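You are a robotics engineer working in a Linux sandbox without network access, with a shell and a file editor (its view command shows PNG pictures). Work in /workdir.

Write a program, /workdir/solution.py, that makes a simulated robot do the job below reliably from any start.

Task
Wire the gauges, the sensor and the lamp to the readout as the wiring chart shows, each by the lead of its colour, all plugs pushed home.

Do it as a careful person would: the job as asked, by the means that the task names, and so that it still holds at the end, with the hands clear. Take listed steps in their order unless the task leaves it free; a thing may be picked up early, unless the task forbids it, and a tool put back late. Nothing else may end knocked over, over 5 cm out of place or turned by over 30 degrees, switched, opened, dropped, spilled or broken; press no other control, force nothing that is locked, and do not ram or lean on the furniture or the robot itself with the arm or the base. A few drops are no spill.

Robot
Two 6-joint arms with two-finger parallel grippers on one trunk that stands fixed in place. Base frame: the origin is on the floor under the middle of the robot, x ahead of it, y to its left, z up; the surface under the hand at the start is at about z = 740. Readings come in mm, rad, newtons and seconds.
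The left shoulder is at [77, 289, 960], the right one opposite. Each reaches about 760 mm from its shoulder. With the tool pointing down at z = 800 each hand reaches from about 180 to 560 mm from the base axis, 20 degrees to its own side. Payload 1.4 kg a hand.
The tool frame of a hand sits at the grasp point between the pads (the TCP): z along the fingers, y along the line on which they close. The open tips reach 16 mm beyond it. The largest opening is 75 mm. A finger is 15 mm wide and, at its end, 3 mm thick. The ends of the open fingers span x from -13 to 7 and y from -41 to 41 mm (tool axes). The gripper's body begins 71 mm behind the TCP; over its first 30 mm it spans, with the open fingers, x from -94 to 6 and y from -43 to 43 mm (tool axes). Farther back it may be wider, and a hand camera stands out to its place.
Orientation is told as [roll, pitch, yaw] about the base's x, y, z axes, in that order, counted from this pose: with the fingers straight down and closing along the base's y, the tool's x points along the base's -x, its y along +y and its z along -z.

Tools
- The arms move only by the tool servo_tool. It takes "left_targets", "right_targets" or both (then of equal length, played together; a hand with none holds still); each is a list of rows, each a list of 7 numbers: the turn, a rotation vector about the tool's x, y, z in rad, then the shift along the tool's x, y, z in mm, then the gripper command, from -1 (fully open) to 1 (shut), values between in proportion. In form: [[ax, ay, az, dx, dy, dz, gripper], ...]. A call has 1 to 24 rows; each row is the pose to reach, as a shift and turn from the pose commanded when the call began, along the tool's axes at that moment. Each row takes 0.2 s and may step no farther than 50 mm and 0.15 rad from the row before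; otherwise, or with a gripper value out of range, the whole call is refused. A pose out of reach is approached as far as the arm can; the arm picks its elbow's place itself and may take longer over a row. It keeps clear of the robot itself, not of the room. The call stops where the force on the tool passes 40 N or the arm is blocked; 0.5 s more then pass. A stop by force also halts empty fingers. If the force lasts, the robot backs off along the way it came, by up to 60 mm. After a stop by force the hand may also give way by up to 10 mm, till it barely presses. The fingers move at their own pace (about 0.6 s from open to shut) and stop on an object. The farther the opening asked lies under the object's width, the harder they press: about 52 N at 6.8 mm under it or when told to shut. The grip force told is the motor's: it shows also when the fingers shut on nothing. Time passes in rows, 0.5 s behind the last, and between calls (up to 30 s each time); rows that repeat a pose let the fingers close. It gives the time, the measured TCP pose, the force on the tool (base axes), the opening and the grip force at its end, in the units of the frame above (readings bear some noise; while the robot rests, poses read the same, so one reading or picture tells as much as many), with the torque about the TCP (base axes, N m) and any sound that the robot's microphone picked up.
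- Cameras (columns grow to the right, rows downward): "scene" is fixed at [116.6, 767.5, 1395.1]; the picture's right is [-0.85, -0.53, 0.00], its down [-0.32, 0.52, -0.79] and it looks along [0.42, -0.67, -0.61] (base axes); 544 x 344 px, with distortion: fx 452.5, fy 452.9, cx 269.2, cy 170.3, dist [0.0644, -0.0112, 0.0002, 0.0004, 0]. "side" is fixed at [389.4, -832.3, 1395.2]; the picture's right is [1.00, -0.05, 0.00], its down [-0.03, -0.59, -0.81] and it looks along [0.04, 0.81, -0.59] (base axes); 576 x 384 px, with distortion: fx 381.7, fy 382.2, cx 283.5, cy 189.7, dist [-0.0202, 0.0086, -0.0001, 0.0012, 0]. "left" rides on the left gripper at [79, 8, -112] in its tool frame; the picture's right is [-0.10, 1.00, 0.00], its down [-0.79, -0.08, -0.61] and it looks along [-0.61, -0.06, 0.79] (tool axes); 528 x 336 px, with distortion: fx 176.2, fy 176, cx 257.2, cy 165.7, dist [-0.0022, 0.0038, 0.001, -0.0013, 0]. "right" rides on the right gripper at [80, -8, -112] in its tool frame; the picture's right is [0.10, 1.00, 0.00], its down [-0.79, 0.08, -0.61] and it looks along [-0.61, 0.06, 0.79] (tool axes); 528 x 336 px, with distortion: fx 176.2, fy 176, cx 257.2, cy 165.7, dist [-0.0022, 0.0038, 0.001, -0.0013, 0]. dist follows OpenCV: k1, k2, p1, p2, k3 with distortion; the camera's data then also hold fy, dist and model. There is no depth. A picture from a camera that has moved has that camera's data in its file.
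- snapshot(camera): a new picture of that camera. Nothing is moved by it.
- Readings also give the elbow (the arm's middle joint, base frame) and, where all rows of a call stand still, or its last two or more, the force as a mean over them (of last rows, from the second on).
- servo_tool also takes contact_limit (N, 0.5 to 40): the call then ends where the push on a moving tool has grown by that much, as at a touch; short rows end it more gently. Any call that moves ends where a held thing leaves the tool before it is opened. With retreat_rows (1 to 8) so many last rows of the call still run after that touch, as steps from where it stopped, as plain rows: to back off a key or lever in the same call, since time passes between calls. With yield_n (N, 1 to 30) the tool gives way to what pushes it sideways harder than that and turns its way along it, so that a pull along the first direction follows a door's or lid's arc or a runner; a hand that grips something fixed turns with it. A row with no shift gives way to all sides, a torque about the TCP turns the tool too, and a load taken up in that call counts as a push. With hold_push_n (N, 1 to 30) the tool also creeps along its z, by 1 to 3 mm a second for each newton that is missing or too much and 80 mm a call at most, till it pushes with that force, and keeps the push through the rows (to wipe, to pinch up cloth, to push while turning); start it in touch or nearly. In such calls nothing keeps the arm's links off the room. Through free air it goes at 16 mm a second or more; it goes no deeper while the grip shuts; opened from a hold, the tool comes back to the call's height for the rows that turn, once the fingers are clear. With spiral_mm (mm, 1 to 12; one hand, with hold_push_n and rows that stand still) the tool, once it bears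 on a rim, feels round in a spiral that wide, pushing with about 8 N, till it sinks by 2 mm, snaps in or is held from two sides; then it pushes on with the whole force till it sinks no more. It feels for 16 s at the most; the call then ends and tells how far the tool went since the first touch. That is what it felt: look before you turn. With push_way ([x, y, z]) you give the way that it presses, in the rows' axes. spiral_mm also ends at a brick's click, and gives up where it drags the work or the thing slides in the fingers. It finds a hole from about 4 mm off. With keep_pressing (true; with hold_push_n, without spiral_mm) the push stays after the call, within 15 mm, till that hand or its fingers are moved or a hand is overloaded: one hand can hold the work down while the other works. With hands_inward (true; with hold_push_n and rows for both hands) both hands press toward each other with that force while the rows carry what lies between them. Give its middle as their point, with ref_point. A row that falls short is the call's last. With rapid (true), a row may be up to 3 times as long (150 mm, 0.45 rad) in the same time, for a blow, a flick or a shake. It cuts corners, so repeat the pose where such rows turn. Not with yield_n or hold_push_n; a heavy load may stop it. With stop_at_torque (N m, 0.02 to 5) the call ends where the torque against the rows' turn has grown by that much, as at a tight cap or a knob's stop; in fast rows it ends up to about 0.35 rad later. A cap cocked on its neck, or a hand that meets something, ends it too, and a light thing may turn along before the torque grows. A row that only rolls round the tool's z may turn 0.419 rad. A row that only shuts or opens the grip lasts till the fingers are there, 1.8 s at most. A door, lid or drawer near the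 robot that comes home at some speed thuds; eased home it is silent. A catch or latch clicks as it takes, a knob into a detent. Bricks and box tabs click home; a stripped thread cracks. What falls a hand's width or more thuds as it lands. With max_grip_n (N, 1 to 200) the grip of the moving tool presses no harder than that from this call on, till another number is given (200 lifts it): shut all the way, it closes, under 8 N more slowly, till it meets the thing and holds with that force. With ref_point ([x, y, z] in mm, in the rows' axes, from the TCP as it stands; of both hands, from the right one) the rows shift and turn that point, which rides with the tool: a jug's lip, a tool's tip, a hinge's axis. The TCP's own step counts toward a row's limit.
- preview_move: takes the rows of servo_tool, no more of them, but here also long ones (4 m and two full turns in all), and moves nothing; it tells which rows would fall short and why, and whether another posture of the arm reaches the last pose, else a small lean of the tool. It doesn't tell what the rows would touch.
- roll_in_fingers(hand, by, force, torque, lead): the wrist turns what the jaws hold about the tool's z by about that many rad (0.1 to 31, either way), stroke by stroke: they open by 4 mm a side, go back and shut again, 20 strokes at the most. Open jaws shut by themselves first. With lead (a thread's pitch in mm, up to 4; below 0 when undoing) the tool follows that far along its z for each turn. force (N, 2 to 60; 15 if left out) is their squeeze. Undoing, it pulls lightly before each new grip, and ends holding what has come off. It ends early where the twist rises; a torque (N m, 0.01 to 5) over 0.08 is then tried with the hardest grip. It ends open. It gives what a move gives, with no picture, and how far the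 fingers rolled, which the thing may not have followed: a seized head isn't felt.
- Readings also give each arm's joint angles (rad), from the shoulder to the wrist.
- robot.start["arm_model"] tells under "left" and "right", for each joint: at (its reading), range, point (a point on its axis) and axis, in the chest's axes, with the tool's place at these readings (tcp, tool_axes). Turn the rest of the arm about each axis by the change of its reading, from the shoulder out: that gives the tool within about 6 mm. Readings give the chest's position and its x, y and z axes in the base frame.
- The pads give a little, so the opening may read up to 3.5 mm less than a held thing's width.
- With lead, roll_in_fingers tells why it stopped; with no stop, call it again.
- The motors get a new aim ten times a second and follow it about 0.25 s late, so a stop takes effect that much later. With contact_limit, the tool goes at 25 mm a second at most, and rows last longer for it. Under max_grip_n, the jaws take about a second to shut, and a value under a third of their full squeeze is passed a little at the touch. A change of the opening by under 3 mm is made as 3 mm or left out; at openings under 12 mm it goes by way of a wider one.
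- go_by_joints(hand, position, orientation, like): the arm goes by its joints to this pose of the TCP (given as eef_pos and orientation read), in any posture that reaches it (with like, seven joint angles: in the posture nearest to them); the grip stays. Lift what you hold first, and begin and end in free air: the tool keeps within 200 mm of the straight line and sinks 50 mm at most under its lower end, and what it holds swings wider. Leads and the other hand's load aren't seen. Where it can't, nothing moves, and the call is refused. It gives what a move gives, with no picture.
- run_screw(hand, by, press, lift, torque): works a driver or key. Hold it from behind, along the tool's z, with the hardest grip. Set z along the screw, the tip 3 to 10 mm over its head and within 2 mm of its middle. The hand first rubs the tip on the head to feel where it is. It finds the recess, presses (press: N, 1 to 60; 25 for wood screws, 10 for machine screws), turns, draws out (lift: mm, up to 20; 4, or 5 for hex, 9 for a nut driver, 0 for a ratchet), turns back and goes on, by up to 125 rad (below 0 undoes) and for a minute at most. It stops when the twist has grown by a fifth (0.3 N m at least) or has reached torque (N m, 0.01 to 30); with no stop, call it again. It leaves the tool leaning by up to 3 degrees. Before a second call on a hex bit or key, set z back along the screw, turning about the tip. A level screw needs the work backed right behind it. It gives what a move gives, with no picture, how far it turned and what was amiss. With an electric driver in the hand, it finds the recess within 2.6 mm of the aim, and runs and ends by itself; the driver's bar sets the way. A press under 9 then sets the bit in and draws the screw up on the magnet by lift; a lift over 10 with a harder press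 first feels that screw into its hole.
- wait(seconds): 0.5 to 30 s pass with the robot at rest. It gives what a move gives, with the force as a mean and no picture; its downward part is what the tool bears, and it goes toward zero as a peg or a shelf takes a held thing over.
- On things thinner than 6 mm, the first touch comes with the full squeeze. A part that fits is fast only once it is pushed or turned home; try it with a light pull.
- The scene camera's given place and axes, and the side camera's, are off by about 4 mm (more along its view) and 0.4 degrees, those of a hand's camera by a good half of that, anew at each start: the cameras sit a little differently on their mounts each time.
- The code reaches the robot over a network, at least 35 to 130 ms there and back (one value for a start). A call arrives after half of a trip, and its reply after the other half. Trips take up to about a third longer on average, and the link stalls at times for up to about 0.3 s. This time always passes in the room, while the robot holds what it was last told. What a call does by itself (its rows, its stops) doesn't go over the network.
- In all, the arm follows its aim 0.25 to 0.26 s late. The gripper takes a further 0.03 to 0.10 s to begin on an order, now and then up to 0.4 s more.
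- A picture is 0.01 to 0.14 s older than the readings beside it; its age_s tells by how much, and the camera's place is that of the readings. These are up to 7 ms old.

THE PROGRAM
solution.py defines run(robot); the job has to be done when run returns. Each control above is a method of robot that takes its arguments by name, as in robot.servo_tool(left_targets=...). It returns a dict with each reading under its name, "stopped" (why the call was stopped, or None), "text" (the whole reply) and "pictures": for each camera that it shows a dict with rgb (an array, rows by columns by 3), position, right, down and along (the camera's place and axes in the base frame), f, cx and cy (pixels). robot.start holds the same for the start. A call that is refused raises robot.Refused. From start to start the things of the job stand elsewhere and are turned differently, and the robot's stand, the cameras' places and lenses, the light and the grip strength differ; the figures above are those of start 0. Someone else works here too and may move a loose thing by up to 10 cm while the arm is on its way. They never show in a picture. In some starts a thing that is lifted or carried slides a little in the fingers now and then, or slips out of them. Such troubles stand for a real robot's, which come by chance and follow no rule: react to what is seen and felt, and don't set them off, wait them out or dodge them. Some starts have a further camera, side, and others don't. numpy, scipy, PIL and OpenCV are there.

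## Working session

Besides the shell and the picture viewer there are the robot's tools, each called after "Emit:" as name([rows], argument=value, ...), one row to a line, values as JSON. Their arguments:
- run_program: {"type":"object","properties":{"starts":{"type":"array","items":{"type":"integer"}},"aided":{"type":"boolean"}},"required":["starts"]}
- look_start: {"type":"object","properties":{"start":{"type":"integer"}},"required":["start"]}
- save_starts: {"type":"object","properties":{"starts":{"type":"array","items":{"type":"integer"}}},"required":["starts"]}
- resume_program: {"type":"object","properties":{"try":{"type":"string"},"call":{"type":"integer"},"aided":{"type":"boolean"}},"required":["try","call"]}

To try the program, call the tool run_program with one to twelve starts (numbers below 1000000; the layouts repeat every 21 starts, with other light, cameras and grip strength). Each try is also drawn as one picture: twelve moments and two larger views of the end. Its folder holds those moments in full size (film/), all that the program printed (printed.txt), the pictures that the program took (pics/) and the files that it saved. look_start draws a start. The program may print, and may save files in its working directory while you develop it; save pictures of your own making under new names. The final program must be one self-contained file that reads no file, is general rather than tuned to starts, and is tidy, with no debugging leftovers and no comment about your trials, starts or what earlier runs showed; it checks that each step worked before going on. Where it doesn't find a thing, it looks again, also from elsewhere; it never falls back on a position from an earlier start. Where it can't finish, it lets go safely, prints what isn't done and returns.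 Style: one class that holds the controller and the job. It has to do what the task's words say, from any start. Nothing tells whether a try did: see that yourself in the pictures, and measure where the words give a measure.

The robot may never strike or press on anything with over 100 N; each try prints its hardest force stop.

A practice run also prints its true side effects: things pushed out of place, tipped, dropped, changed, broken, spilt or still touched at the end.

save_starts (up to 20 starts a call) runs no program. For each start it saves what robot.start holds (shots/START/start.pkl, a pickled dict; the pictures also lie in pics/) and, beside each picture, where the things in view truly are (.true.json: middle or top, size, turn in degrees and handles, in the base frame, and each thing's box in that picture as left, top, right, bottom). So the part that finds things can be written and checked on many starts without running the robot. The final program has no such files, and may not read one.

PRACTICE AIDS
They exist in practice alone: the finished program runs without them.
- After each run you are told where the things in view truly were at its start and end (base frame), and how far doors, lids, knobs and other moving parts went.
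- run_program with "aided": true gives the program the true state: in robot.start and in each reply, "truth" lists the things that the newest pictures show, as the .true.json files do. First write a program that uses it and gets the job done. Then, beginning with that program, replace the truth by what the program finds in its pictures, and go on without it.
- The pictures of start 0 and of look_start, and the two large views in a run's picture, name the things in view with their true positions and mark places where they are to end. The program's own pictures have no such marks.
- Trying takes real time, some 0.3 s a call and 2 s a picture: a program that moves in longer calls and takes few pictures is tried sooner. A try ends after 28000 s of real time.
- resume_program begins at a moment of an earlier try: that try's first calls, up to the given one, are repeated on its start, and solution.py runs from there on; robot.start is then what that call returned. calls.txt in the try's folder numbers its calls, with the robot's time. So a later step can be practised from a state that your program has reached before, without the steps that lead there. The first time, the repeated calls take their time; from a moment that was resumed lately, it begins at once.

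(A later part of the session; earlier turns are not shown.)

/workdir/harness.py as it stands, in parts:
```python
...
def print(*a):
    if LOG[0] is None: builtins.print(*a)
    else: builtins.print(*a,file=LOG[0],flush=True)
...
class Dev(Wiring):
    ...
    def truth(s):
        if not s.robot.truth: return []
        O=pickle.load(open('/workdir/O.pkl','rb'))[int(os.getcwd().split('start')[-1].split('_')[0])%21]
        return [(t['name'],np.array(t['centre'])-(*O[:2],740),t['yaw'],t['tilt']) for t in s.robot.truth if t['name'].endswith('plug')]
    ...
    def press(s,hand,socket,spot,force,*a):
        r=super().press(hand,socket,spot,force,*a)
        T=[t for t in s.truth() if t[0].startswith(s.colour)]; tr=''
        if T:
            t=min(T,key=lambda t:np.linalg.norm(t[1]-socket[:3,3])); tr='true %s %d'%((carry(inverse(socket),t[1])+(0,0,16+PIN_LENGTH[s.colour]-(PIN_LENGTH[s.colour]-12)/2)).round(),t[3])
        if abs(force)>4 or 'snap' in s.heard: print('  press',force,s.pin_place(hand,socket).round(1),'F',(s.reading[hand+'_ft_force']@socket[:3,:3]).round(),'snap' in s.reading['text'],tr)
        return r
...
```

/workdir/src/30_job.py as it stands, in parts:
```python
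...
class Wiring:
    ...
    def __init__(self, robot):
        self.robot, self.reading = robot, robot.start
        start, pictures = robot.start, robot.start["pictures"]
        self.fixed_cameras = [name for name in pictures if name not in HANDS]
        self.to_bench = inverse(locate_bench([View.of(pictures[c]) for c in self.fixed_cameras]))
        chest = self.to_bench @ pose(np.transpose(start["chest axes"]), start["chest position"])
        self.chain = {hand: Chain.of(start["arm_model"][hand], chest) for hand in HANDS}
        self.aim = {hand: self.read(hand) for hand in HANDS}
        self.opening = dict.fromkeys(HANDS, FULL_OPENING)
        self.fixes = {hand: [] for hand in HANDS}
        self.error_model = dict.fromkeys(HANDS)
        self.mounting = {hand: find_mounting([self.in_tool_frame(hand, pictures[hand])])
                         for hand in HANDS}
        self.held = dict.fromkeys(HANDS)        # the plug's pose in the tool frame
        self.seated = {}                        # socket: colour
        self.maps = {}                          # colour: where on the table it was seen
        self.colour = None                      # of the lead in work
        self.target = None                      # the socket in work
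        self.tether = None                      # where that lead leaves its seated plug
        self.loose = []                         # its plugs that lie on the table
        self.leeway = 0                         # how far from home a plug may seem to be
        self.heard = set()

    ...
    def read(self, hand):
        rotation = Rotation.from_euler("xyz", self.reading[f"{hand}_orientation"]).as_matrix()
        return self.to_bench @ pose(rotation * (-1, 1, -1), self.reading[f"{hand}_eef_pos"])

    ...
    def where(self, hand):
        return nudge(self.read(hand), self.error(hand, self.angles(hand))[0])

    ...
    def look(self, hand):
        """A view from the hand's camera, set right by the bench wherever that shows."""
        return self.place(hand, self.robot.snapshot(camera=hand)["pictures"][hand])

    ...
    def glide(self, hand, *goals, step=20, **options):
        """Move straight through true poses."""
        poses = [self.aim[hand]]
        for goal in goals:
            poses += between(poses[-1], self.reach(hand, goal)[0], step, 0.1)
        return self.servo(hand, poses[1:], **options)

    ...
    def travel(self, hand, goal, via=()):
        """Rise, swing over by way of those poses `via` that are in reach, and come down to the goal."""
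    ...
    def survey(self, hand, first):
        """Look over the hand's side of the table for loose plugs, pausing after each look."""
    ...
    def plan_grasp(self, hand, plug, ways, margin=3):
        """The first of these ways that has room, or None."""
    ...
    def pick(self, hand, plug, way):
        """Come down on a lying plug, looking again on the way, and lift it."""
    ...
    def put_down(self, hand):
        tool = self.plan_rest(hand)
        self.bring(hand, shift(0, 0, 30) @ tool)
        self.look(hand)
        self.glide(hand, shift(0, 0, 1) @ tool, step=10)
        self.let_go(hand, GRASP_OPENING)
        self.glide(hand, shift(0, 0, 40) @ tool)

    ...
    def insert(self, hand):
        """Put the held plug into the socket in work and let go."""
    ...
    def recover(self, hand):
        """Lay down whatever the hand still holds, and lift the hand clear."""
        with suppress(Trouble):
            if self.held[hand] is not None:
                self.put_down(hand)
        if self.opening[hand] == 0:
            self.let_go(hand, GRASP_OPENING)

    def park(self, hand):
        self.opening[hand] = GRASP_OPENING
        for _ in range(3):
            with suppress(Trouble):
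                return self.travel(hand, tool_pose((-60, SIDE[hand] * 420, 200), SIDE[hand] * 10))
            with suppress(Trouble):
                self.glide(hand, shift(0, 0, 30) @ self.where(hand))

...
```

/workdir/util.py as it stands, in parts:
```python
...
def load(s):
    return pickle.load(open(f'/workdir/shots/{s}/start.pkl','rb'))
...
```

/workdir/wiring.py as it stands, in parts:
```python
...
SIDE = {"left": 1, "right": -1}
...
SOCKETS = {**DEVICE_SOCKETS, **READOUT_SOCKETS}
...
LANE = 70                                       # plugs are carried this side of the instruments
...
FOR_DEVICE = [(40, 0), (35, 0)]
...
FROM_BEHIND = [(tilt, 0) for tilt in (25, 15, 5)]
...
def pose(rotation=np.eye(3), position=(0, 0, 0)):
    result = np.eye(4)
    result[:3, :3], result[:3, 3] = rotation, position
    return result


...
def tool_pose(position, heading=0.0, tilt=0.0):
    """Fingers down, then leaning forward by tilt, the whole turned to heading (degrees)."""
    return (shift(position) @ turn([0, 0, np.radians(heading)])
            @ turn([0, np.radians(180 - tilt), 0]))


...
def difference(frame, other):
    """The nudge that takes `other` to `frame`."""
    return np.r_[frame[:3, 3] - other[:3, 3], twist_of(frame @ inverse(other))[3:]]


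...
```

View /workdir/v/a.png

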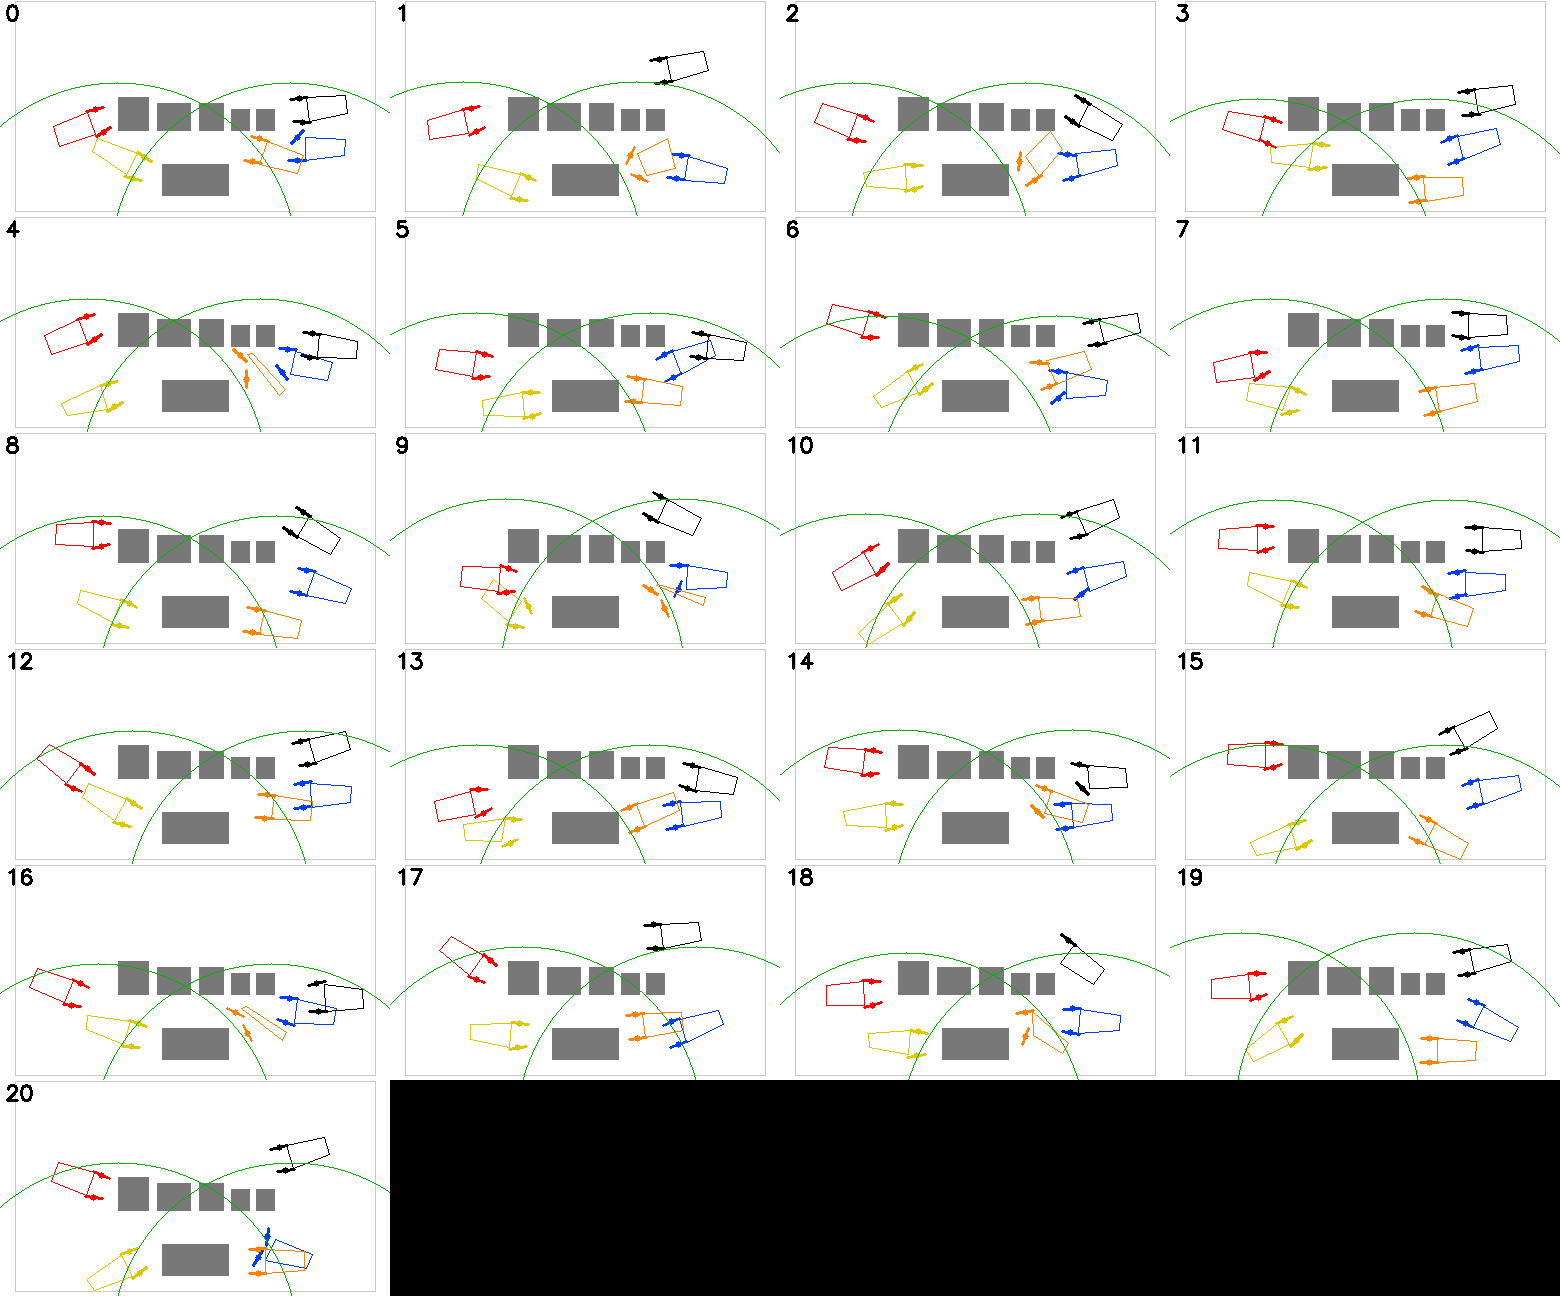

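View /workdir/runs/029_start12/film.png

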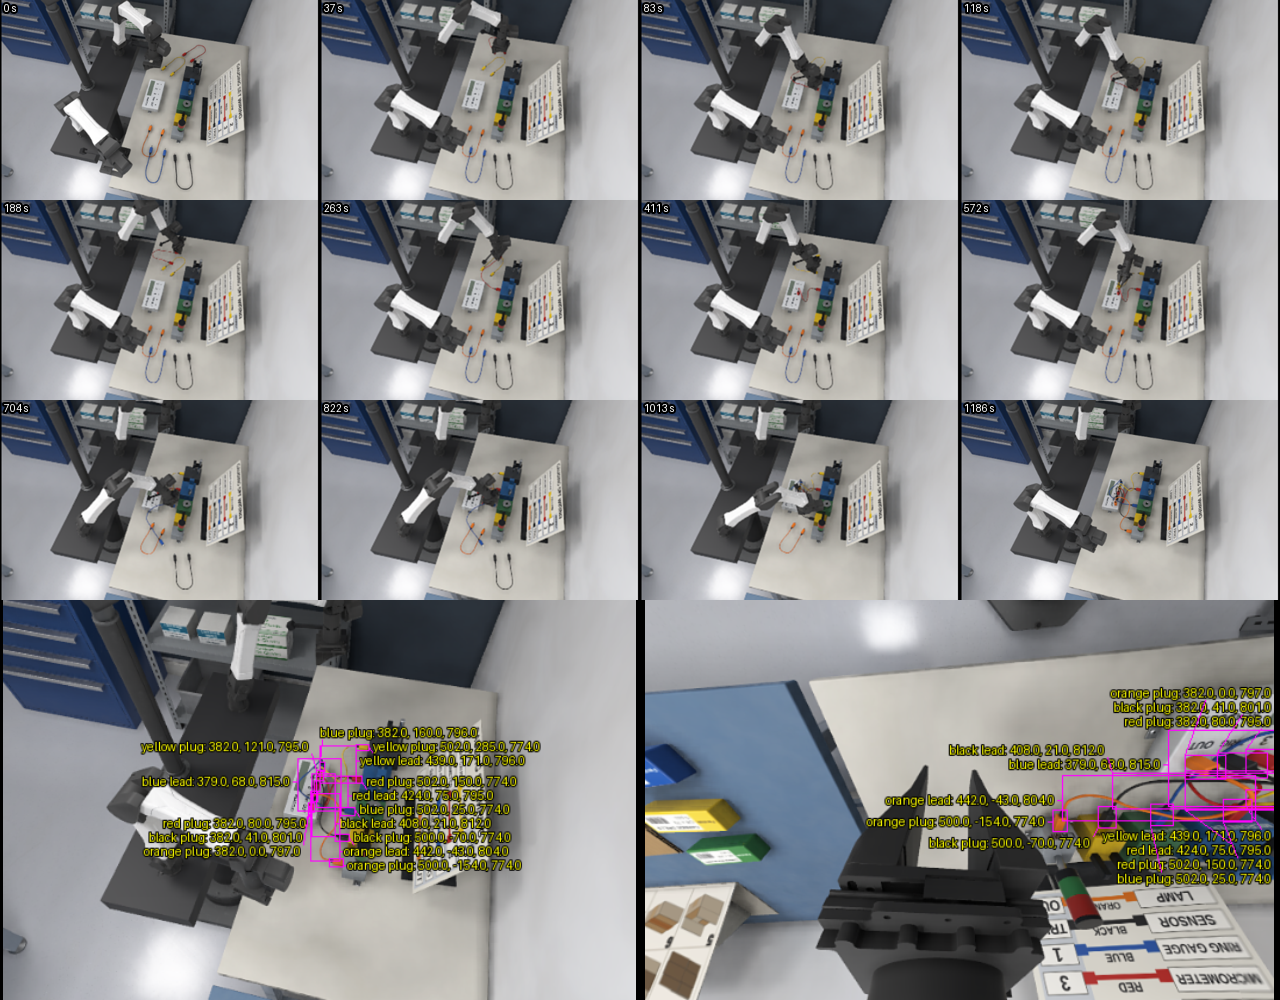

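```bash
cd /workdir && cat lg2.py sheet.py; python lg2.py 031_start9 | grep -vE "^(check|grip|WATCH|press)" | cut -c1-160 | head -150
```

```text
import sys,glob,re
for run in sys.argv[1:]:
  for f in sorted(glob.glob(f'/workdir/runs/{run}*/log.txt')):
    print('==',f.split('/')[-2]); out=[]
    for l in open(f):
        l=l.rstrip().replace('[0. 0.] share 0.00','').replace('pitch 0.0 roll 0.0 share 0.00','').replace(' share 0.00','')
        l=re.sub(r' \(the readings are from after.*','',l); l=re.sub(r'\s+',' ',l).strip().replace('[ ','[').replace(' ]',']').replace('. ',' ').replace('.]',']')
        if l.startswith(('look','down','cable','pinched')): continue
        if l.startswith('table') and out and out[-1].startswith('table'): out.pop()
        if l.startswith(('press','pivot')):
            l=l.replace(' False','').replace(' True','!').replace('true ','T')
            if out and out[-1][:5]==l[:5]: out[-1]+=' |'+l[5:]; continue
        out.append(l)
    print('\n'.join(out))
import sys; from harness import *; import util
run=sys.argv[1]; ks=[int(x) for x in sys.argv[2].split(',')]; k=float(sys.argv[3]) if len(sys.argv)>3 else 1.5; crop=int(sys.argv[4]) if len(sys.argv)>4 else 0
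ims=[]
for n in ks:
    d=getlook(run,n); ex=[] if d['held'] is None else [d['tool']@d['held']]
    im=overlay(d['view'],k,ex if len(sys.argv)<6 else [],len(sys.argv)<6)
    if crop: im=im[int((160-crop)*k):int((160+crop)*k),int((257-crop)*k):int((257+crop)*k)]
    ims.append(util.lab(im[::-1,::-1],n))
util.save('a',util.grid(ims,max(1,min(len(ims),1600//ims[0].shape[1]))))
== 031_start9
survey 3 0.96 [61 261] h-99; 0.56 [141 254] h-105;
PICK [61 261] h-99 (35, 0)
held 7 w 15.0 [-5.3 17.7] a-55 T-e [-0.4 1.1 -7.2] tilt 90/90
MARK micrometer_held call 16 t 26.2 look 7
socket micrometer heading -0 lean 0
lined True [-5.8 16.2] a-56 T-e [1.5 6.4 3.4] tilt 89/89
SOUND 38 heard: snap
MARK micrometer_done call 43 t 62.2 look 9
survey 10 0.71 [126 232] h3;
PICK [126 232] h3 (47, 0)
held 14 w 15.0 [-2.5 16.3] a-43 T-e [0.9 2.5 1.2] tilt 90/90
MARK 3_held call 55 t 78.5 look 14
socket 3 heading 60 lean 0
via 53
lined True [-0.5 12.5] a-43 T-e [-5 -0.1 2.3] tilt 1/0
SOUND 77 heard: snap
MARK 3_done call 82 t 111.7 look 16
survey 17 0.93 [-20 188] h-138; 0.71 [-53 232] h-114;
PICK [-53 232] h-114 (15, 0)
STOP 93 stopped in row 1 (left hand): the force on the tool passed its limit at 40 N
held 21 w 15.0 [-5.6 13.8] a-74 T-e [0.7 1.8 -6] tilt 90/89
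REST [100 340] h-4
survey 23 0.97 [10 263] h-99; 0.92 [100 339] h-9;
PICK [10 263] h-99 (25, 0)
held 27 w 15.0 [-5.9 14.9] a-65 T-e [0.8 2.3 -4.9] tilt 90/90
REST [120 380] h-14
survey 29 0.95 [121 432] h30; 0.93 [120 379] h-21;
PICK [120 379] h-21 (40, 0)
held 33 w 15.0 [-3.6 17.8] a-48 T-e [-0.3 3.8 -0.2] tilt 90/88
MARK height gauge_held call 128 t 180.2 look 33
socket height gauge heading -0 lean 0
lined True [-3.2 16.4] a-51 T-e [0.8 6 2.8] tilt 88/90
SOUND 150 heard: snap
MARK height gauge_done call 155 t 214.1 look 35
survey 36 0.96 [92 285] h90;
PICK [92 285] h90 (47, 0)
held 40 w 15.0 [-4.2 16.5] a-27 T-e [-0.8 -4.3 2.3] tilt 75/74
MARK 2_held call 167 t 231.7 look 40
socket 2 heading 25 lean 0
via 39
lined False [-4.5 12.5] a-43 T-e [-2 2.9 2.1] tilt 13/0
MARK 2_held182 call 182 t 248.9 look 42
socket 2 heading 75 lean 0
via 24
lined True [-4.6 11.6] a-43 T-e [-2 -2 3.2] tilt 14/0
MARK 2_held260 call 260 t 316.0 look 44
socket 2 heading 75 lean 0
via 28
lined True [-3.9 12.3] a-43 T-e [-4.8 -2.4 3.3] tilt 18/1
Trying again: the yellow plug did not go home.
REST [100 320] h38
survey 48 0.94 [92 275] h96;
PICK [92 275] h96 (25, 0)
held 52 w 15.3 [-5.7 14.9] a-50 T-e [-2.4 -2.5 1.5] tilt 73/75
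REST [100 320] h38
survey 54 0.90 [85 297] h93;
PICK [85 297] h93 (47, 0)
held 58 w 15.0 [-3.3 17.3] a-33 T-e [-0.4 -3.6 5.2] tilt 80/80
MARK 2_held371 call 371 t 437.0 look 58
socket 2 heading 35 lean 0
via 55
lined False [-4.3 13.5] a-41 T-e [-4.6 2.6 2.5] tilt 7/0
MARK 2_held385 call 385 t 454.1 look 60
socket 2 heading 70 lean 0
via 1
lined True [-4.3 13.5] a-41 T-e [-4.2 -1.9 2.2] tilt 7/0
SOUND 422 heard: snap
MARK 2_done call 427 t 498.9 look 62
survey 63
survey 64 0.77 [307 -226] h60;
survey 65 0.91 [379 -260] h63;
PINCH [307 -226] h60 at [280 -286] h60 (30, 0)
held 67 w 2.1
REST [-20 -360] h66
survey 69
survey 70
survey 71 0.89 [-35 -370] h69; 0.75 [3 -412] h36;
PICK [-35 -370] h69 (40, 0)
Trying again: the black plug is not where it was.
survey 73
survey 74
survey 75 0.89 [-34 -369] h69; 0.77 [4 -412] h36;
PICK [-34 -369] h69 (40, 0)
held 79 w 15.0 [-3.7 14.8] a-50 T-e [-2.8 -2.7 3.8] tilt 66/89
MARK sensor_held call 475 t 588.0 look 79
socket sensor heading -0 lean 0
lined True [-6 9.4] a-41 T-e [2.8 3.2 4.6] tilt 82/90
SOUND 555 heard: snap
SOUND 561 heard: pop
STOP 562 stopped in row 2 (right hand): the force on the tool passed its limit at 40 N
MARK sensor_held563 call 563 t 679.8 look 81
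socket sensor heading -0 lean 0
lined True [-6.3 6.3] a-53 T-e [6.4 3.8 5.2] tilt 71/90
MARK sensor_held638 call 638 t 743.6 look 83
socket sensor heading -0 lean 0
lined True [-6.7 6.1] a-54 T-e [6.9 2.8 5.2] tilt 70/89
Trying again: the black plug did not go home.
REST [60 -160] h29
survey 87 0.84 [6 -301] h-66; 0.64 [73 -149] h12;
PICK [73 -149] h12 (40, 0)
held 91 w 15.3 [-5.2 16.7] a-51 T-e [-4.2 3.3 4.4] tilt 64/89
MARK sensor_held730 call 730 t 833.6 look 91
socket sensor heading -0 lean 0
lined False [-2.3 10.4] a-71 T-e [0.6 3 10.3] tilt 43/90
MARK sensor_held742 call 742 t 846.1 look 93
Trying again: there is no room for the right hand at socket sensor.
REST [40 -180] h27
survey 95 0.80 [-3 -300] h-60; 0.79 [45 -173] h-0;
PICK [45 -173] h-0 (40, 0)
Trying again: the black plug is not where it was.
survey 97 0.84 [-2 -299] h-60; 0.62 [45 -173] h6;
PICK [45 -173] h6 (40, 0)
Trying again: the black plug is not where it was.
survey 99
survey 100 0.87 [-3 -302] h-57; 0.57 [46 -176] h12;
PICK [46 -176] h12 (25, 0)
held 104 w 15.0 [-7.6 14.7] a-64 T-e [-5.9 2.7 3.5] tilt 59/89
REST [-20 -400] h-64
survey 106 0.77 [12 -329] h-27;
survey 107
survey 108 0.79 [11 -330] h-24; 0.77 [-27 -396] h-42;
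PICK [12 -329] h-27 (15, 0)
held 112 w 15.0 [-8.5 14.9] a-76 T-e [-0.5 5 -1.6] tilt 90/89
REST [-20 -320] h-74
survey 114 0.59 [-21 -320] h-75;
PICK [-21 -320] h-75 (40, 0)
held 118 w 15.0 [-3.8 17.2] a-51 T-e [0.2 6.2 -5.2] tilt 93/89
MARK sensor_held807 call 807 t 963.2 look 118
socket sensor heading -0 lean 0
lined True [-2.7 15.1] a-55 T-e [0.9 2.9 4.1] tilt 88/89
SOUND 827 heard: snap
MARK sensor_done call 832 t 994.2 look 120
survey 121
survey 122
survey 123 0.80 [-66 -338] h-96;
PICK [-66 -338] h-96 (25, 0)
held 127 w 15.0 [-8.2 15.2] a-68 T-e [1.7 4.7 -3.9] tilt 91/87
REST [-20 -320] h-74
survey 129 0.58 [-15 -321] h-81;
PICK [-15 -321] h-81 (44, 0)
held 133 w 15.0 [-3 15.5] a-51 T-e [-0.1 6.2 -6.4] tilt 95/85
MARK TRIG_held call 865 t 1048.5 look 133
socket TRIG heading -55 lean 0
via 26
lined True [-1.1 10.6] a-50 T-e [5.5 5.4 2] tilt 2/1
STOP 900 stopped in row 3 (right hand): the arm was blocked (forearm on something outside); the commanded pose is now the measured one
MARK TRIG_held945 call 945 t 1120.7 look 135
socket TRIG heading -45 lean 0
via 40
```

```bash
cd /workdir && which gcc cc g++ clang tcc rustc go as ld; python --version; pip list 2>/dev/null | head -50
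```

```text
Python 3.13.15which: no gcc in (/usr/local/sbin:/usr/local/bin:/usr/sbin:/usr/bin:/sbin:/bin)
which: no cc in (/usr/local/sbin:/usr/local/bin:/usr/sbin:/usr/bin:/sbin:/bin)
which: no g++ in (/usr/local/sbin:/usr/local/bin:/usr/sbin:/usr/bin:/sbin:/bin)
which: no clang in (/usr/local/sbin:/usr/local/bin:/usr/sbin:/usr/bin:/sbin:/bin)
which: no tcc in (/usr/local/sbin:/usr/local/bin:/usr/sbin:/usr/bin:/sbin:/bin)
which: no rustc in (/usr/local/sbin:/usr/local/bin:/usr/sbin:/usr/bin:/sbin:/bin)
which: no go in (/usr/local/sbin:/usr/local/bin:/usr/sbin:/usr/bin:/sbin:/bin)
which: no as in (/usr/local/sbin:/usr/local/bin:/usr/sbin:/usr/bin:/sbin:/bin)
which: no ld in (/usr/local/sbin:/usr/local/bin:/usr/sbin:/usr/bin:/sbin:/bin)
```

```bash
cd /workdir && for r in 025_start0 025_start2 026_start0 026_start12 027_start0 028_start0 028_start12 029_start12 029_start2 030_start0 030_start2 031_start1 031_start9; do echo "== $r"; python lg2.py $r | grep -E "^(PICK|PINCH|REST|held|MARK.*done)" | sed -E 's/ T-e \[.*\]//; s/held [0-9]+ w [0-9.]+ \[.*\]//; s/MARK (.*)_done.*/=> \1\n/; s/PICK //; s/, 0\)/)/' | tr '\n' ' ' | sed 's/=> \([a-zA-Z0-9 ]*\)  /=> \1\n/g' | cut -c1-330; done
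```

```text
== 025_start0
held w 15.0 [-4.29 -0.65 14.98] alpha -74.9 [-0.07 -0.96] held w 15.2 [-4.26 0.97 12.95] alpha -73.9 [0.07 -0.42] held w 15.2 [0.37 0.93 10.64] alpha -48.2 [-0.02 0.39] held clear 1.9 w 15.1 true-est [-3.4 0.5 -15.2] tilt 89 est 88 [-0.68 0 9.96] alpha -49.5 held clear 2.5 w 15.1 true-est [-3.7 -0.3 -15.3] tilt 87 est 90 [-1.03 
held w 15.1 [-2.56 -0.33 13.86] alpha -50.4 [-0.24 -0.12] held clear 2.9 w 15.1 true-est [-0.3 -0.1 -2.7] tilt 89 est 89 [-2.39 0 13.98] alpha -51.0 held clear 3.7 w 15.1 true-est [0 -0.6 -2.3] tilt 89 est 89 [-2.39 0 13.98] alpha -51.7 held short 2.6 true-est [0.6 -0.5 -0.2] tilt 88 est 89 [-0.86 0 11.66] alpha -51.7 => ring ga
held w 20.4 [-3.71 -0.15 11.68] alpha -74.2 [0.11 -0.2] held w 15.1 [-2.59 1.24 14.4] alpha -50.9 [0.33 0.1] held [4.78 0 9.69] alpha -8.6 held clear 4.6 w 14.8 true-est [-0.5 -0 3.6] tilt 37 est 38 [7.08 0 11.12] alpha -11.3 held clear 3.4 w 14.8 true-est [-0.2 -1.5 2.8] tilt 1 est 1 [7.26 0 11.23] alpha -12.0 held clear 2.9 w 
held w 15.1 [-3.97 0.06 11.89] alpha -75.1 [-0.15 -0.55] held w 15.1 [-4.99 1.33 12.5] alpha -75.1 [-0.2 -1.17] held w 15.1 [-2.86 -1.01 14.38] alpha -50.8 [0.15 -0.18] held clear 1.5 w 15.1 true-est [0.5 -1 -1.5] tilt 90 est 89 [-2.33 0 14.72] alpha -52.2 held clear 4.4 w 15.1 true-est [0.4 -0.1 -1.3] tilt 89 est 90 [-2.86 0 14
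held w 15.1 [-5.38 -0.95 12.97] alpha -75.2 [-0.32 0.34] held w 15.1 [-1.73 0.71 15.48] alpha -51.1 [0.18 -0.4] held clear 3.0 w 15.1 true-est [-0.8 -0.7 -2.9] tilt 89 est 89 [-2.43 0 15.03] alpha -50.5 held clear 3.1 w 15.1 true-est [-1.8 -0.6 -2.7] tilt 90 est 82 [-2.25 0 15.14] alpha -58.5 held short 3.3 true-est [-0.6 0.5 1.
held w 15.2 [-4.98 1.06 13.17] alpha -73.6 [0.41 -0.76] held w 15.1 [-2.28 0.34 15.74] alpha -50.7 [0.1 -0.38] held [5.69 0 10.76] alpha -10.0 held clear 6.7 w 14.8 true-est [-1 -0.4 2.2] tilt 35 est 37 [5.69 0 10.76] alpha -10.0 held clear 5.1 w 14.8 true-est [-0.3 0 2.1] tilt 2 est 1 [6.23 0 11.09] alpha -9.3 held clear 4.5 w 
held w 15.1 [-1.82 -0.24 13.31] alpha -37.4 [0.46 0.41] held [3.11 0 10.32] alpha -7.7 held clear 1.1 w 15.0 true-est [-0.7 -0 0.5] tilt 37 est 34 [2.59 0 9.99] alpha -6.4 held clear 3.6 w 15.0 true-est [0.7 -0.3 -0.1] tilt 4 est 2 [2.76 0 10.1] alpha -8.4 held clear 3.3 w 15.0 true-est [0.6 0.2 -0.3] tilt 2 est 0 [2.76 0 10.1] 
== 025_start2
held w 15.1 [-4.86 -0.21 13.15] alpha -75.4 [0.19 -0.2] held w 15.1 [-2.61 1.01 16.08] alpha -50.4 [-0.02 -0.45] held clear 2.5 w 15.1 true-est [-0.4 -2 1.2] tilt 90 est 89 [-2.43 0 16.19] alpha -51.1 held clear 3.6 w 15.1 true-est [-0.6 -2.4 1.7] tilt 89 est 89 [-2.78 0 15.97] alpha -50.4 held short 2.2 true-est [0.3 -2.6 4.5] 
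held w 15.1 [-4.5 -0.71 17.5] alpha -74.5 [-0.39 0.55] held w 15.1 [-1.87 -0.42 14.3] alpha -45.3 [0.02 0.05] held [5.64 0 8.48] alpha 0.6 held clear 3.5 w 15.0 true-est [-1.5 3.7 1.3] tilt 25 est 25 [4.93 0 8.04] alpha 1.2 held w 15.1 [-2.68 -0.4 9.24] alpha -69.5 [0.09 -2.32] held w 15.1 [-5.2 -0.08 12.4] alpha -71.0 [0.14 -0.
held w 15.1 [-1.89 0.46 15.04] alpha -46.2 [-0.12 -0.18] held [6.16 0 9.01] alpha -0.4 held clear 3.0 w 15.0 true-est [3.8 -3 -4] tilt 29 est 28 [1.03 0 5.82] alpha -2.4 held clear 3.7 w 15.0 true-est [-0.5 -2.3 -2] tilt 1 est 0 [0.85 0 5.71] alpha -2.4 held clear 3.6 w 15.0 true-est [-1.1 -1.8 -2.8] tilt 1 est 1 [0.85 0 5.71] a
held w 15.1 [-1.85 1.09 14.59] alpha -48.7 [-0.01 -0.4] held clear 3.9 w 15.1 true-est [-0.1 -1.2 -0.3] tilt 92 est 88 [-0.97 0 15.15] alpha -50.7 held clear 3.9 w 15.1 true-est [-0.6 -1.6 0.3] tilt 90 est 89 [-0.97 0 15.15] alpha -51.4 held short 3.7 true-est [2.3 -0.9 2.8] tilt 89 est 90 [1.13 0 11.82] alpha -51.4 => height ga
held w 13.8 [-10.82 1.73 23.51] alpha -107.6 [-0.31 0.63] held w 15.0 [9.18 1.35 12.57] alpha 121.3 [0.51 -0.13] held w 15.1 [-1.28 0.17 14.69] alpha -49.8 [0.15 -0.25] held [6.2 0 8.59] alpha -5.4 held clear 3.9 w 14.8 true-est [-1.8 3.6 3.4] tilt 35 est 35 [8.33 0 9.9] alpha -8.7 held w 15.1 [-4.72 0.1 13.57] alpha -75.9 [0.05
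held w 15.0 [-0.91 0.71 16.75] alpha -51.5 [0.18 -0.51] held [7.69 0 10.16] alpha -8.6 held clear 4.6 w 14.8 true-est [1.4 -2.3 -1.2] tilt 38 est 39 [6.62 0 9.51] alpha -12.0 held clear 3.7 w 14.8 true-est [-2.7 -1.7 0.5] tilt 1 est 1 [6.44 0 9.41] alpha -12.0 held clear 2.7 w 14.8 true-est [-3.2 -2.2 -0] tilt 1 est 1 [6.09 0 9.
== 026_start0
held w 15.1 [-0.96 0.68 14.51] alpha -50.4 [0.02 0.27] held clear 5.1 w 15.1 true-est [-0 -0.1 0.2] tilt 90 est 90 [-1.48 0 14.17] alpha -50.4 held clear 4.6 w 15.1 true-est [0.5 -0.5 0] tilt 90 est 89 [-2.01 0 13.83] alpha -49.7 held short 0.1 true-est [1.5 -0.4 -0.7] tilt 90 est 90 [-1.92 0 13.71] alpha -49.7 held clear 5.4 w 
held w 14.8 [2.43 2.94 15.46] alpha -43.5 [0.68 0.24] held [9.18 0 -2.18] alpha 35.0 
== 026_start12
held w 15.2 [-1.91 0.02 15.01] alpha -50.3 [0.04 -0.23] held clear 3.1 w 15.2 true-est [-0.6 -1.9 -7.1] tilt 90 est 90 [-1.39 0 15.34] alpha -50.3 held clear 3.0 w 15.2 true-est [-0.7 -1.8 -7.2] tilt 90 est 90 [-2.09 0 14.9] alpha -50.3 held short 3.3 true-est [0.5 -2.1 -4.4] tilt 90 est 90 [-0.22 0 11.94] alpha -50.3 held clear
held w 15.2 [-1.36 1.07 14.43] alpha -47.3 [0.03 0.34] 
== 027_start0
held w 15.1 [-2.59 1.5 14.81] alpha -51.1 [0.06 0.22] held w 14.8 [-2.44 0.1 14.42] alpha -49.3 [0.18 -0.21] held w 15.1 [-1.74 -0.82 13.38] alpha -53.8 [0.11 -0.5] held w 15.1 [-2.45 0.86 14.1] alpha -51.5 [0.05 -0.55] 
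== 028_start0
[158 308] h-69 (40)  a-51 tilt 90/88 => micrometer
[37 277] h48 (46)  a-42 tilt 87/88 REST [80 260] h45 PINCH [79 255] h33 at [40 225] h33 (20) held 23 w 2.8 REST [80 260] h45 [83 253] h30 (46)  a-44 tilt 90/90 => 3
[1 208] h-129 (15, 180)  a105 tilt 90/90 REST [0 200] h78 [-0 198] h-105 (40)  a-52 tilt 90/88 => height gauge
[130 244] h-9 (46)  a-45 tilt 90/89 => 2
[65 -343] h87 (40)  a-49 tilt 89/89 => ring gauge
[130 -289] h-48 (46)  a-42 tilt 88/88 => 1
[192 -358] h111 (5)  a-85 tilt 90/90 REST [0 -180] h14 PINCH [14 -169] h45 at [-21 -201] h45 (20) held 85 w 2.2 REST [0 -180] h44 [3 -171] h51 (40)  a-63 tilt 107/76 => sensor
[120 -313] h-33 (46)  a-45 tilt 90/89 => TRIG
[61 -190] h69 (40)  a-50 tilt 90/90 => lamp
PINCH [122 -229] h48 at [87 -262] h38 (20) held 113 w 2.8 REST [80 -260] h42 PINCH [137 -263] h18 at [92 -281] h18 (20) held 117 w 2.5 REST [100 -280] h23 [125 -286] h6 (46)  a-42 tilt 88/88 => OUT
== 028_start12
[134 406] h-129 (15, 180)  a104 tilt 91/89 REST [140 420] h130 [132 416] h-63 (40)  a-50 tilt 90/90 => micrometer
[34 303] h57 (46) PINCH [30 304] h60 at [-11 210] h60 (20) held 24 w 2.8 REST [80 280] h70 [72 281] h63 (46)  a-45 tilt 90/89 => 3
[15 242] h-123 (15, 180)  a105 tilt 90/89 REST [20 240] h94 [17 236] h-99 (25)  a-65 tilt 90/90 => height gauge
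PINCH [128 226] h-36 at [85 249] h-26 (20) held 50 w 2.8 REST [80 240] h-26 [136 263] h-3 (46)  a-45 tilt 90/89 => 2
[69 -361] h90 (40)  a-51 tilt 90/89 => ring gauge
[115 -299] h-45 (46)  a-42 tilt 85/88 => 1
[210 -377] h114 (5)  a-85 tilt 90/90 REST [100 -160] h-1 PINCH [117 -151] h24 at [70 -163] h14 (20) held 91 w 2.2 REST [0 -180] h19 [7 -163] h54 (40)  a-61 tilt 109/79 REST [100 -140] h2 PINCH [99 -136] h18 at [52 -146] h8 (45, 25) PINCH [97 -121] h36 at [53 -143] h26 (20) held 107 w 2.5 REST [0 -180] h34 [5 -170] h48 (40)  a-62
PINCH [111 -230] h42 at [75 -262] h42 (20) held 147 w 2.8 REST [60 -200] h42 [88 -191] h60 (46)  a-30 tilt 77/76 => OUT
== 029_start12
[134 406] h-129 (15, 180)  a104 tilt 90/89 REST [60 420] h135 [57 413] h-63 (40)  a-51 tilt 90/89 REST [80 420] h-2 [98 425] h-3 (40)  a-45 tilt 92/83 REST [80 420] h-2 [59 299] h-18 (40)  a-51 tilt 87/90 => micrometer
[15 275] h66 (25)  a-65 tilt 102/89 REST [100 320] h60 [103 311] h51 (47)  a-44 tilt 90/89 => 3
[5 238] h-117 (15, 180)  a105 tilt 90/90 REST [80 340] h123 [80 337] h-57 (40) [73 332] h-63 (25)  a-65 tilt 90/89 REST [100 400] h-5 [78 310] h-15 (40)  a-49 tilt 90/89 => height gauge
[90 380] h36 (47)  a-44 tilt 90/89 REST [100 340] h32 [91 351] h-24 (47)  a-37 tilt 83/84 => 2
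[69 -361] h90 (40)  a-50 tilt 90/90 REST [140 -420] h-5 [117 -399] h-45 (40)  a-50 tilt 90/90 => ring gauge
[116 -304] h-45 (47)  a-41 tilt 86/88 => 1
[210 -378] h114 (5)  a-85 tilt 90/89 REST [140 -360] h3 [138 -361] h3 (40)  a-50 tilt 90/90 => sensor
[86 -377] h-54 (47)  a-43 tilt 89/89 => TRIG
[47 -206] h66 (40)  a-51 tilt 90/90 => lamp
PINCH [121 -234] h45 at [84 -266] h35 (20) held 137 w 1.9 REST [80 -340] h7 [93 -351] h-24 (47)  a-43 tilt 90/89 => OUT
== 029_start2
[133 396] h-117 (15)  a-75 tilt 91/90 REST [100 360] h-9 [99 360] h-21 (40)  a-50 tilt 90/90 => micrometer
[67 301] h45 (47)  a-40 tilt 90/88 => 3
[-17 189] h-81 (40)  a-52 tilt 90/88 => height gauge
PINCH [130 210] h-39 at [76 249] h-29 (20) held 32 w 3.1 REST [100 340] h18 [109 344] h21 (47)  a-42 tilt 89/89 => 2
[6 -323] h102 (15, 180)  a105 tilt 90/90 REST [80 -340] h-129 [88 -340] h54 (40) [85 -309] h93 (15) [88 -340] h54 (15, 180) PINCH [87 -341] h54 at [56 -377] h44 (20) held 55 w 2.7 REST [80 -340] h6 [111 -328] h36 (40) [195 -323] h63 (40)  a-50 tilt 89/90 => sensor
[103 -379] h-51 (47)  a-45 tilt 80/88 => TRIG
[-4 -195] h126 (15, 180)  a105 tilt 90/90 REST [140 -380] h-130 [133 -367] h48 (40)  a-50 tilt 90/90 => lamp
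[168 -338] h9 (47)  a-44 tilt 90/89 => OUT
== 030_start0
[160 308] h-78 (40)  a-51 tilt 90/88 => micrometer
[33 272] h51 (47)  a-41 tilt 85/87 REST [80 260] h45 [80 254] h33 (47)  a-37 tilt 85/84 => 3
== 030_start2
[194 -323] h63 (40)  a-50 tilt 90/90 => sensor
[114 -389] h-45 (47)  a-44 tilt 88/89 => TRIG
== 031_start1
[157 368] h-84 (40)  a-50 tilt 90/90 => micrometer
[61 286] h51 (47)  a-40 tilt 88/86 REST [100 320] h61 [104 315] h36 (47)  a-43 tilt 90/90 REST [100 260] h38 [-68 224] h-117 (40)  a-50 tilt 90/90 => height gauge
[93 158] h-78 (44)  a-45 tilt 89/89 => 2
[2 -301] h78 (35)  a-55 tilt 90/90 => ring gauge
[81 -305] h-57 (47)  a-39 tilt 86/86 REST [80 -240] h-39 [80 -236] h-42 (25)  a-63 tilt 87/88 REST [80 -240] h-39 [82 -240] h-45 (25)  a-62 tilt 85/87 REST [80 -240] h-39 [79 -239] h-45 (25)  a-62 tilt 86/87 REST [80 -240] h-39 [79 -239] h-45 (25)  a-63 tilt 87/88 REST [80 -240] h-39 [80 -238] h-45 (25)  a-61 tilt 84/86 REST [80
[82 -279] h-78 (25)  a-65 tilt 90/90 REST [60 -380] h-30 [57 -377] h-78 (47)  a-38 tilt 84/84 REST [140 -380] h-40 [108 -355] h-18 (47)  a-43 tilt 91/90 REST [40 -320] h-38 [5 -232] h-45 (47)  a-42 tilt 88/89 REST [100 -340] h-37 [-12 -219] h-72 (25)  a-66 tilt 89/89 REST [100 -340] h-37 [8 -253] h-48 (47)  a-43 tilt 89/90 REST 
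== 031_start9
[61 261] h-99 (35)  a-55 tilt 90/90 => micrometer
[126 232] h3 (47)  a-43 tilt 90/90 => 3
[-53 232] h-114 (15)  a-74 tilt 90/89 REST [100 340] h-4 [10 263] h-99 (25)  a-65 tilt 90/90 REST [120 380] h-14 [120 379] h-21 (40)  a-48 tilt 90/88 => height gauge
[92 285] h90 (47)  a-27 tilt 75/74 REST [100 320] h38 [92 275] h96 (25)  a-50 tilt 73/75 REST [100 320] h38 [85 297] h93 (47)  a-33 tilt 80/80 => 2
PINCH [307 -226] h60 at [280 -286] h60 (30) held 67 w 2.1 REST [-20 -360] h66 [-35 -370] h69 (40) [-34 -369] h69 (40)  a-50 tilt 66/89 REST [60 -160] h29 [73 -149] h12 (40)  a-51 tilt 64/89 REST [40 -180] h27 [45 -173] h-0 (40) [45 -173] h6 (40) [46 -176] h12 (25)  a-64 tilt 59/89 REST [-20 -400] h-64 [12 -329] h-27 (15)  a-76 t
[-66 -338] h-96 (25)  a-68 tilt 91/87 REST [-20 -320] h-74 [-15 -321] h-81 (44)  a-51 tilt 95/85 REST [0 -200] h-47 [1 -200] h-48 (47)  a-44 tilt 90/89 => TRIG
[73 -317] h84 (40)  a-50 tilt 88/90 => ring gauge
[76 -254] h-60 (25)  a-66 tilt 90/90 REST [80 -280] h-37 [79 -276] h-60 (47)  a-43 tilt 90/89 REST [80 -280] h-37 [78 -254] h-39 (47)  a-44 tilt 90/89 [126 -86] h-114 (40, 180) [125 -87] h-114 (40, 180) [125 -87] h-111 (40, 180) [126 -86] h-114 (40, 180) PINCH [143 -98] h6 at [81 -84] h-54 (8, 50) 
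```

```bash
cd /workdir && cat t50.py; python t50.py 031_start1 2>&1 | tail -5 | cut -c1-1500; head -c 1500 runs/031_start1/calls.txt
```

```text
import sys; from harness import *
for run in sys.argv[1:]:
    out=[]; R={}
    for f in sorted(glob.glob(f'runs/{run}*/look_*.pkl')):
        d=pickle.load(open(f,'rb')); h=d['hand']; r=d['reading']
        rot=Rotation.from_euler('xyz',r[h+'_orientation']).as_matrix()*(-1,1,-1)
        cam=rot.T@(np.array(d['raw']['position'])-r[h+'_eef_pos'])
        R.setdefault(h,[]).append((int(f[-7:-4]),cam,d['raw'].get('age_s')))
    for h in R:
        C=np.array([c for _,c,_ in R[h]]); m=np.median(C,0); dev=np.linalg.norm(C-m,axis=1)
        print(run,h,m,'pct',np.percentile(dev,[50,75,90,97,100]),[(k,round(x,1),a) for (k,_,a),x in zip(R[h],dev) if x>2.5][:25])
031_start1 left [  79.3    8.1 -111.2] pct [0.6 1.  1.2 1.6 2.9] [(15, np.float64(2.9), 0.124)]
031_start1 right [  79.2   -7.3 -112. ] pct [0.5 0.7 0.9 1.2 1.4] []
1 1.2 s snapshot
2 4.0 s servo_tool
3 4.1 s snapshot
4 7.8 s servo_tool
5 10.2 s servo_tool
6 10.3 s snapshot
7 16.7 s servo_tool
8 16.8 s snapshot
9 18.9 s servo_tool
10 19.0 s snapshot
11 20.4 s servo_tool
12 20.5 s snapshot
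13 21.9 s servo_tool
14 22.0 s snapshot
15 23.5 s servo_tool
16 24.8 s servo_tool
17 30.3 s servo_tool
18 32.7 s servo_tool
19 32.8 s snapshot
20 34.6 s servo_tool
21 34.7 s snapshot
22 36.6 s servo_tool
23 37.4 s servo_tool
24 38.2 s servo_tool
25 39.0 s servo_tool
26 39.9 s servo_tool
27 40.7 s servo_tool
28 41.7 s servo_tool
29 42.5 s servo_tool
30 43.5 s servo_tool
31 44.3 s servo_tool
32 45.1 s servo_tool
33 45.9 s servo_tool
34 46.7 s servo_tool
35 47.6 s servo_tool
36 49.6 s servo_tool
37 51.7 s servo_tool
38 53.7 s servo_tool
39 55.8 s servo_tool
40 58.2 s servo_tool
41 59.4 s servo_tool
42 60.7 s servo_tool
43 61.9 s servo_tool
44 64.5 s servo_tool
45 64.7 s snapshot
46 70.0 s servo_tool
47 70.1 s snapshot
48 71.8 s servo_tool
49 71.9 s snapshot
50 73.3 s servo_tool
51 73.4 s snapshot
52 74.8 s servo_tool
53 74.9 s snapshot
54 76.5 s servo_tool
55 77.7 s servo_tool
56 82.7 s servo_tool
57 83.7 s servo_tool
58 83.8 s snapshot
59 85.7 s servo_tool
60 85.8 s snapshot
61 87.6 s servo_tool
62 88.5 s servo_tool
63 89.3 s servo_tool
64 90.1 s servo_tool
65 90.9 s servo_tool
66 91.8 s servo_tool
67 92.8 s servo_tool
68 93.8 s servo_tool
69 94.8 s servo_tool
70 97.1 s servo_tool
71 97.2 s snapshot
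72 99.2 s servo_tool
73 99.3 s snapshot
74 101.3 s servo
```

```bash
cd /workdir && cp -r src src_031 && python - <<'E'
import re
p='src/30_job.py'; s=open(p).read()
s=s.replace('''        """A view from the hand's camera, set right by the bench wherever that shows."""
        return self.place''','''        """A view from the hand's camera at rest, set right by the bench wherever that shows."""
        for _ in range(5):
            before, self.reading = self.read(hand), self.robot.wait(seconds=0.5)
            if np.linalg.norm(difference(self.read(hand), before)[:3]) < 2:
                break
        self.aim[hand] = self.read(hand)
        return self.place''')
open(p,'w').write(s)
E
sh build.sh
cat > solution.py <<'E'
import sys; sys.path.insert(0,'/workdir')
from harness import *
def show(s,label,colour):
    for cam in s.fixed_cameras:
        p=s.robot.snapshot(camera=cam)['pictures'][cam]
        cv2.imwrite(f'x_{label}_{cam}.png',p['rgb'][...,::-1])
        if cam=='side' or len(s.fixed_cameras)==1: pass
    O=pickle.load(open('/workdir/O.pkl','rb'))[int(os.getcwd().split('start')[-1].split('_')[0])%21]
    print('SHOW',label,[(t[1].round(),t[2],t[3]) for t in s.truth() if t[0].startswith(colour)])
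    for t in s.robot.truth:
        if t['name']==colour+' lead': print('   lead',(np.array(t['corners'])-(*O[:2],740)).round().tolist(),t['top_z']-740)
def run(robot):
    s=Dev(robot)
    for hand,colour,dev in (('left','yellow','height gauge'),('right','orange','lamp')):
        s.look(hand); s.park(hand)
    for hand,colour,dev in (('left','yellow','height gauge'),('right','orange','lamp')):
        sd=SIDE[hand]; s.colour=colour; s.target=dev; s.loose=[]
        try:
            for _ in s.survey(hand,0):
                if s.loose: break
            o=None
            for ways in (FOR_DEVICE,FROM_BEHIND):
                for plug in s.loose:
                    w=s.plan_grasp(hand,plug,ways)
                    if w and not o: o=(plug,w)
            if not o: print('none'); continue
            s.pick(hand,*o); here=s.where(hand)
            show(s,f'{colour}0',colour)
            for z in (150,250,340):
                s.glide(hand,pose(here[:3,:3],(*here[:2,3],z)),step=30); print('F',s.reading[hand+'_ft_force']); show(s,f'{colour}{z}',colour)
            tilt=o[1][0]
            y=SOCKETS[dev][1]
            for k,(x0,out) in enumerate(((LANE,250),(20,250),(LANE,170))):
                s.travel(hand,tool_pose((x0,y+sd*out,340),0,tilt)); show(s,f'{colour}top{k}',colour)
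                s.glide(hand,tool_pose((x0,y+sd*out*0.9,230),0,tilt),tool_pose((LANE,y,70),0,tilt),tool_pose((110,y,35),0,tilt),step=25)
                show(s,f'{colour}laid{k}',colour)
                s.glide(hand,tool_pose((LANE,y,340),0,tilt),step=35)
            s.put_down(hand)
        except Trouble as t: print('T',t); s.recover(hand)
        s.park(hand)
E
```

```text
(no output)
```

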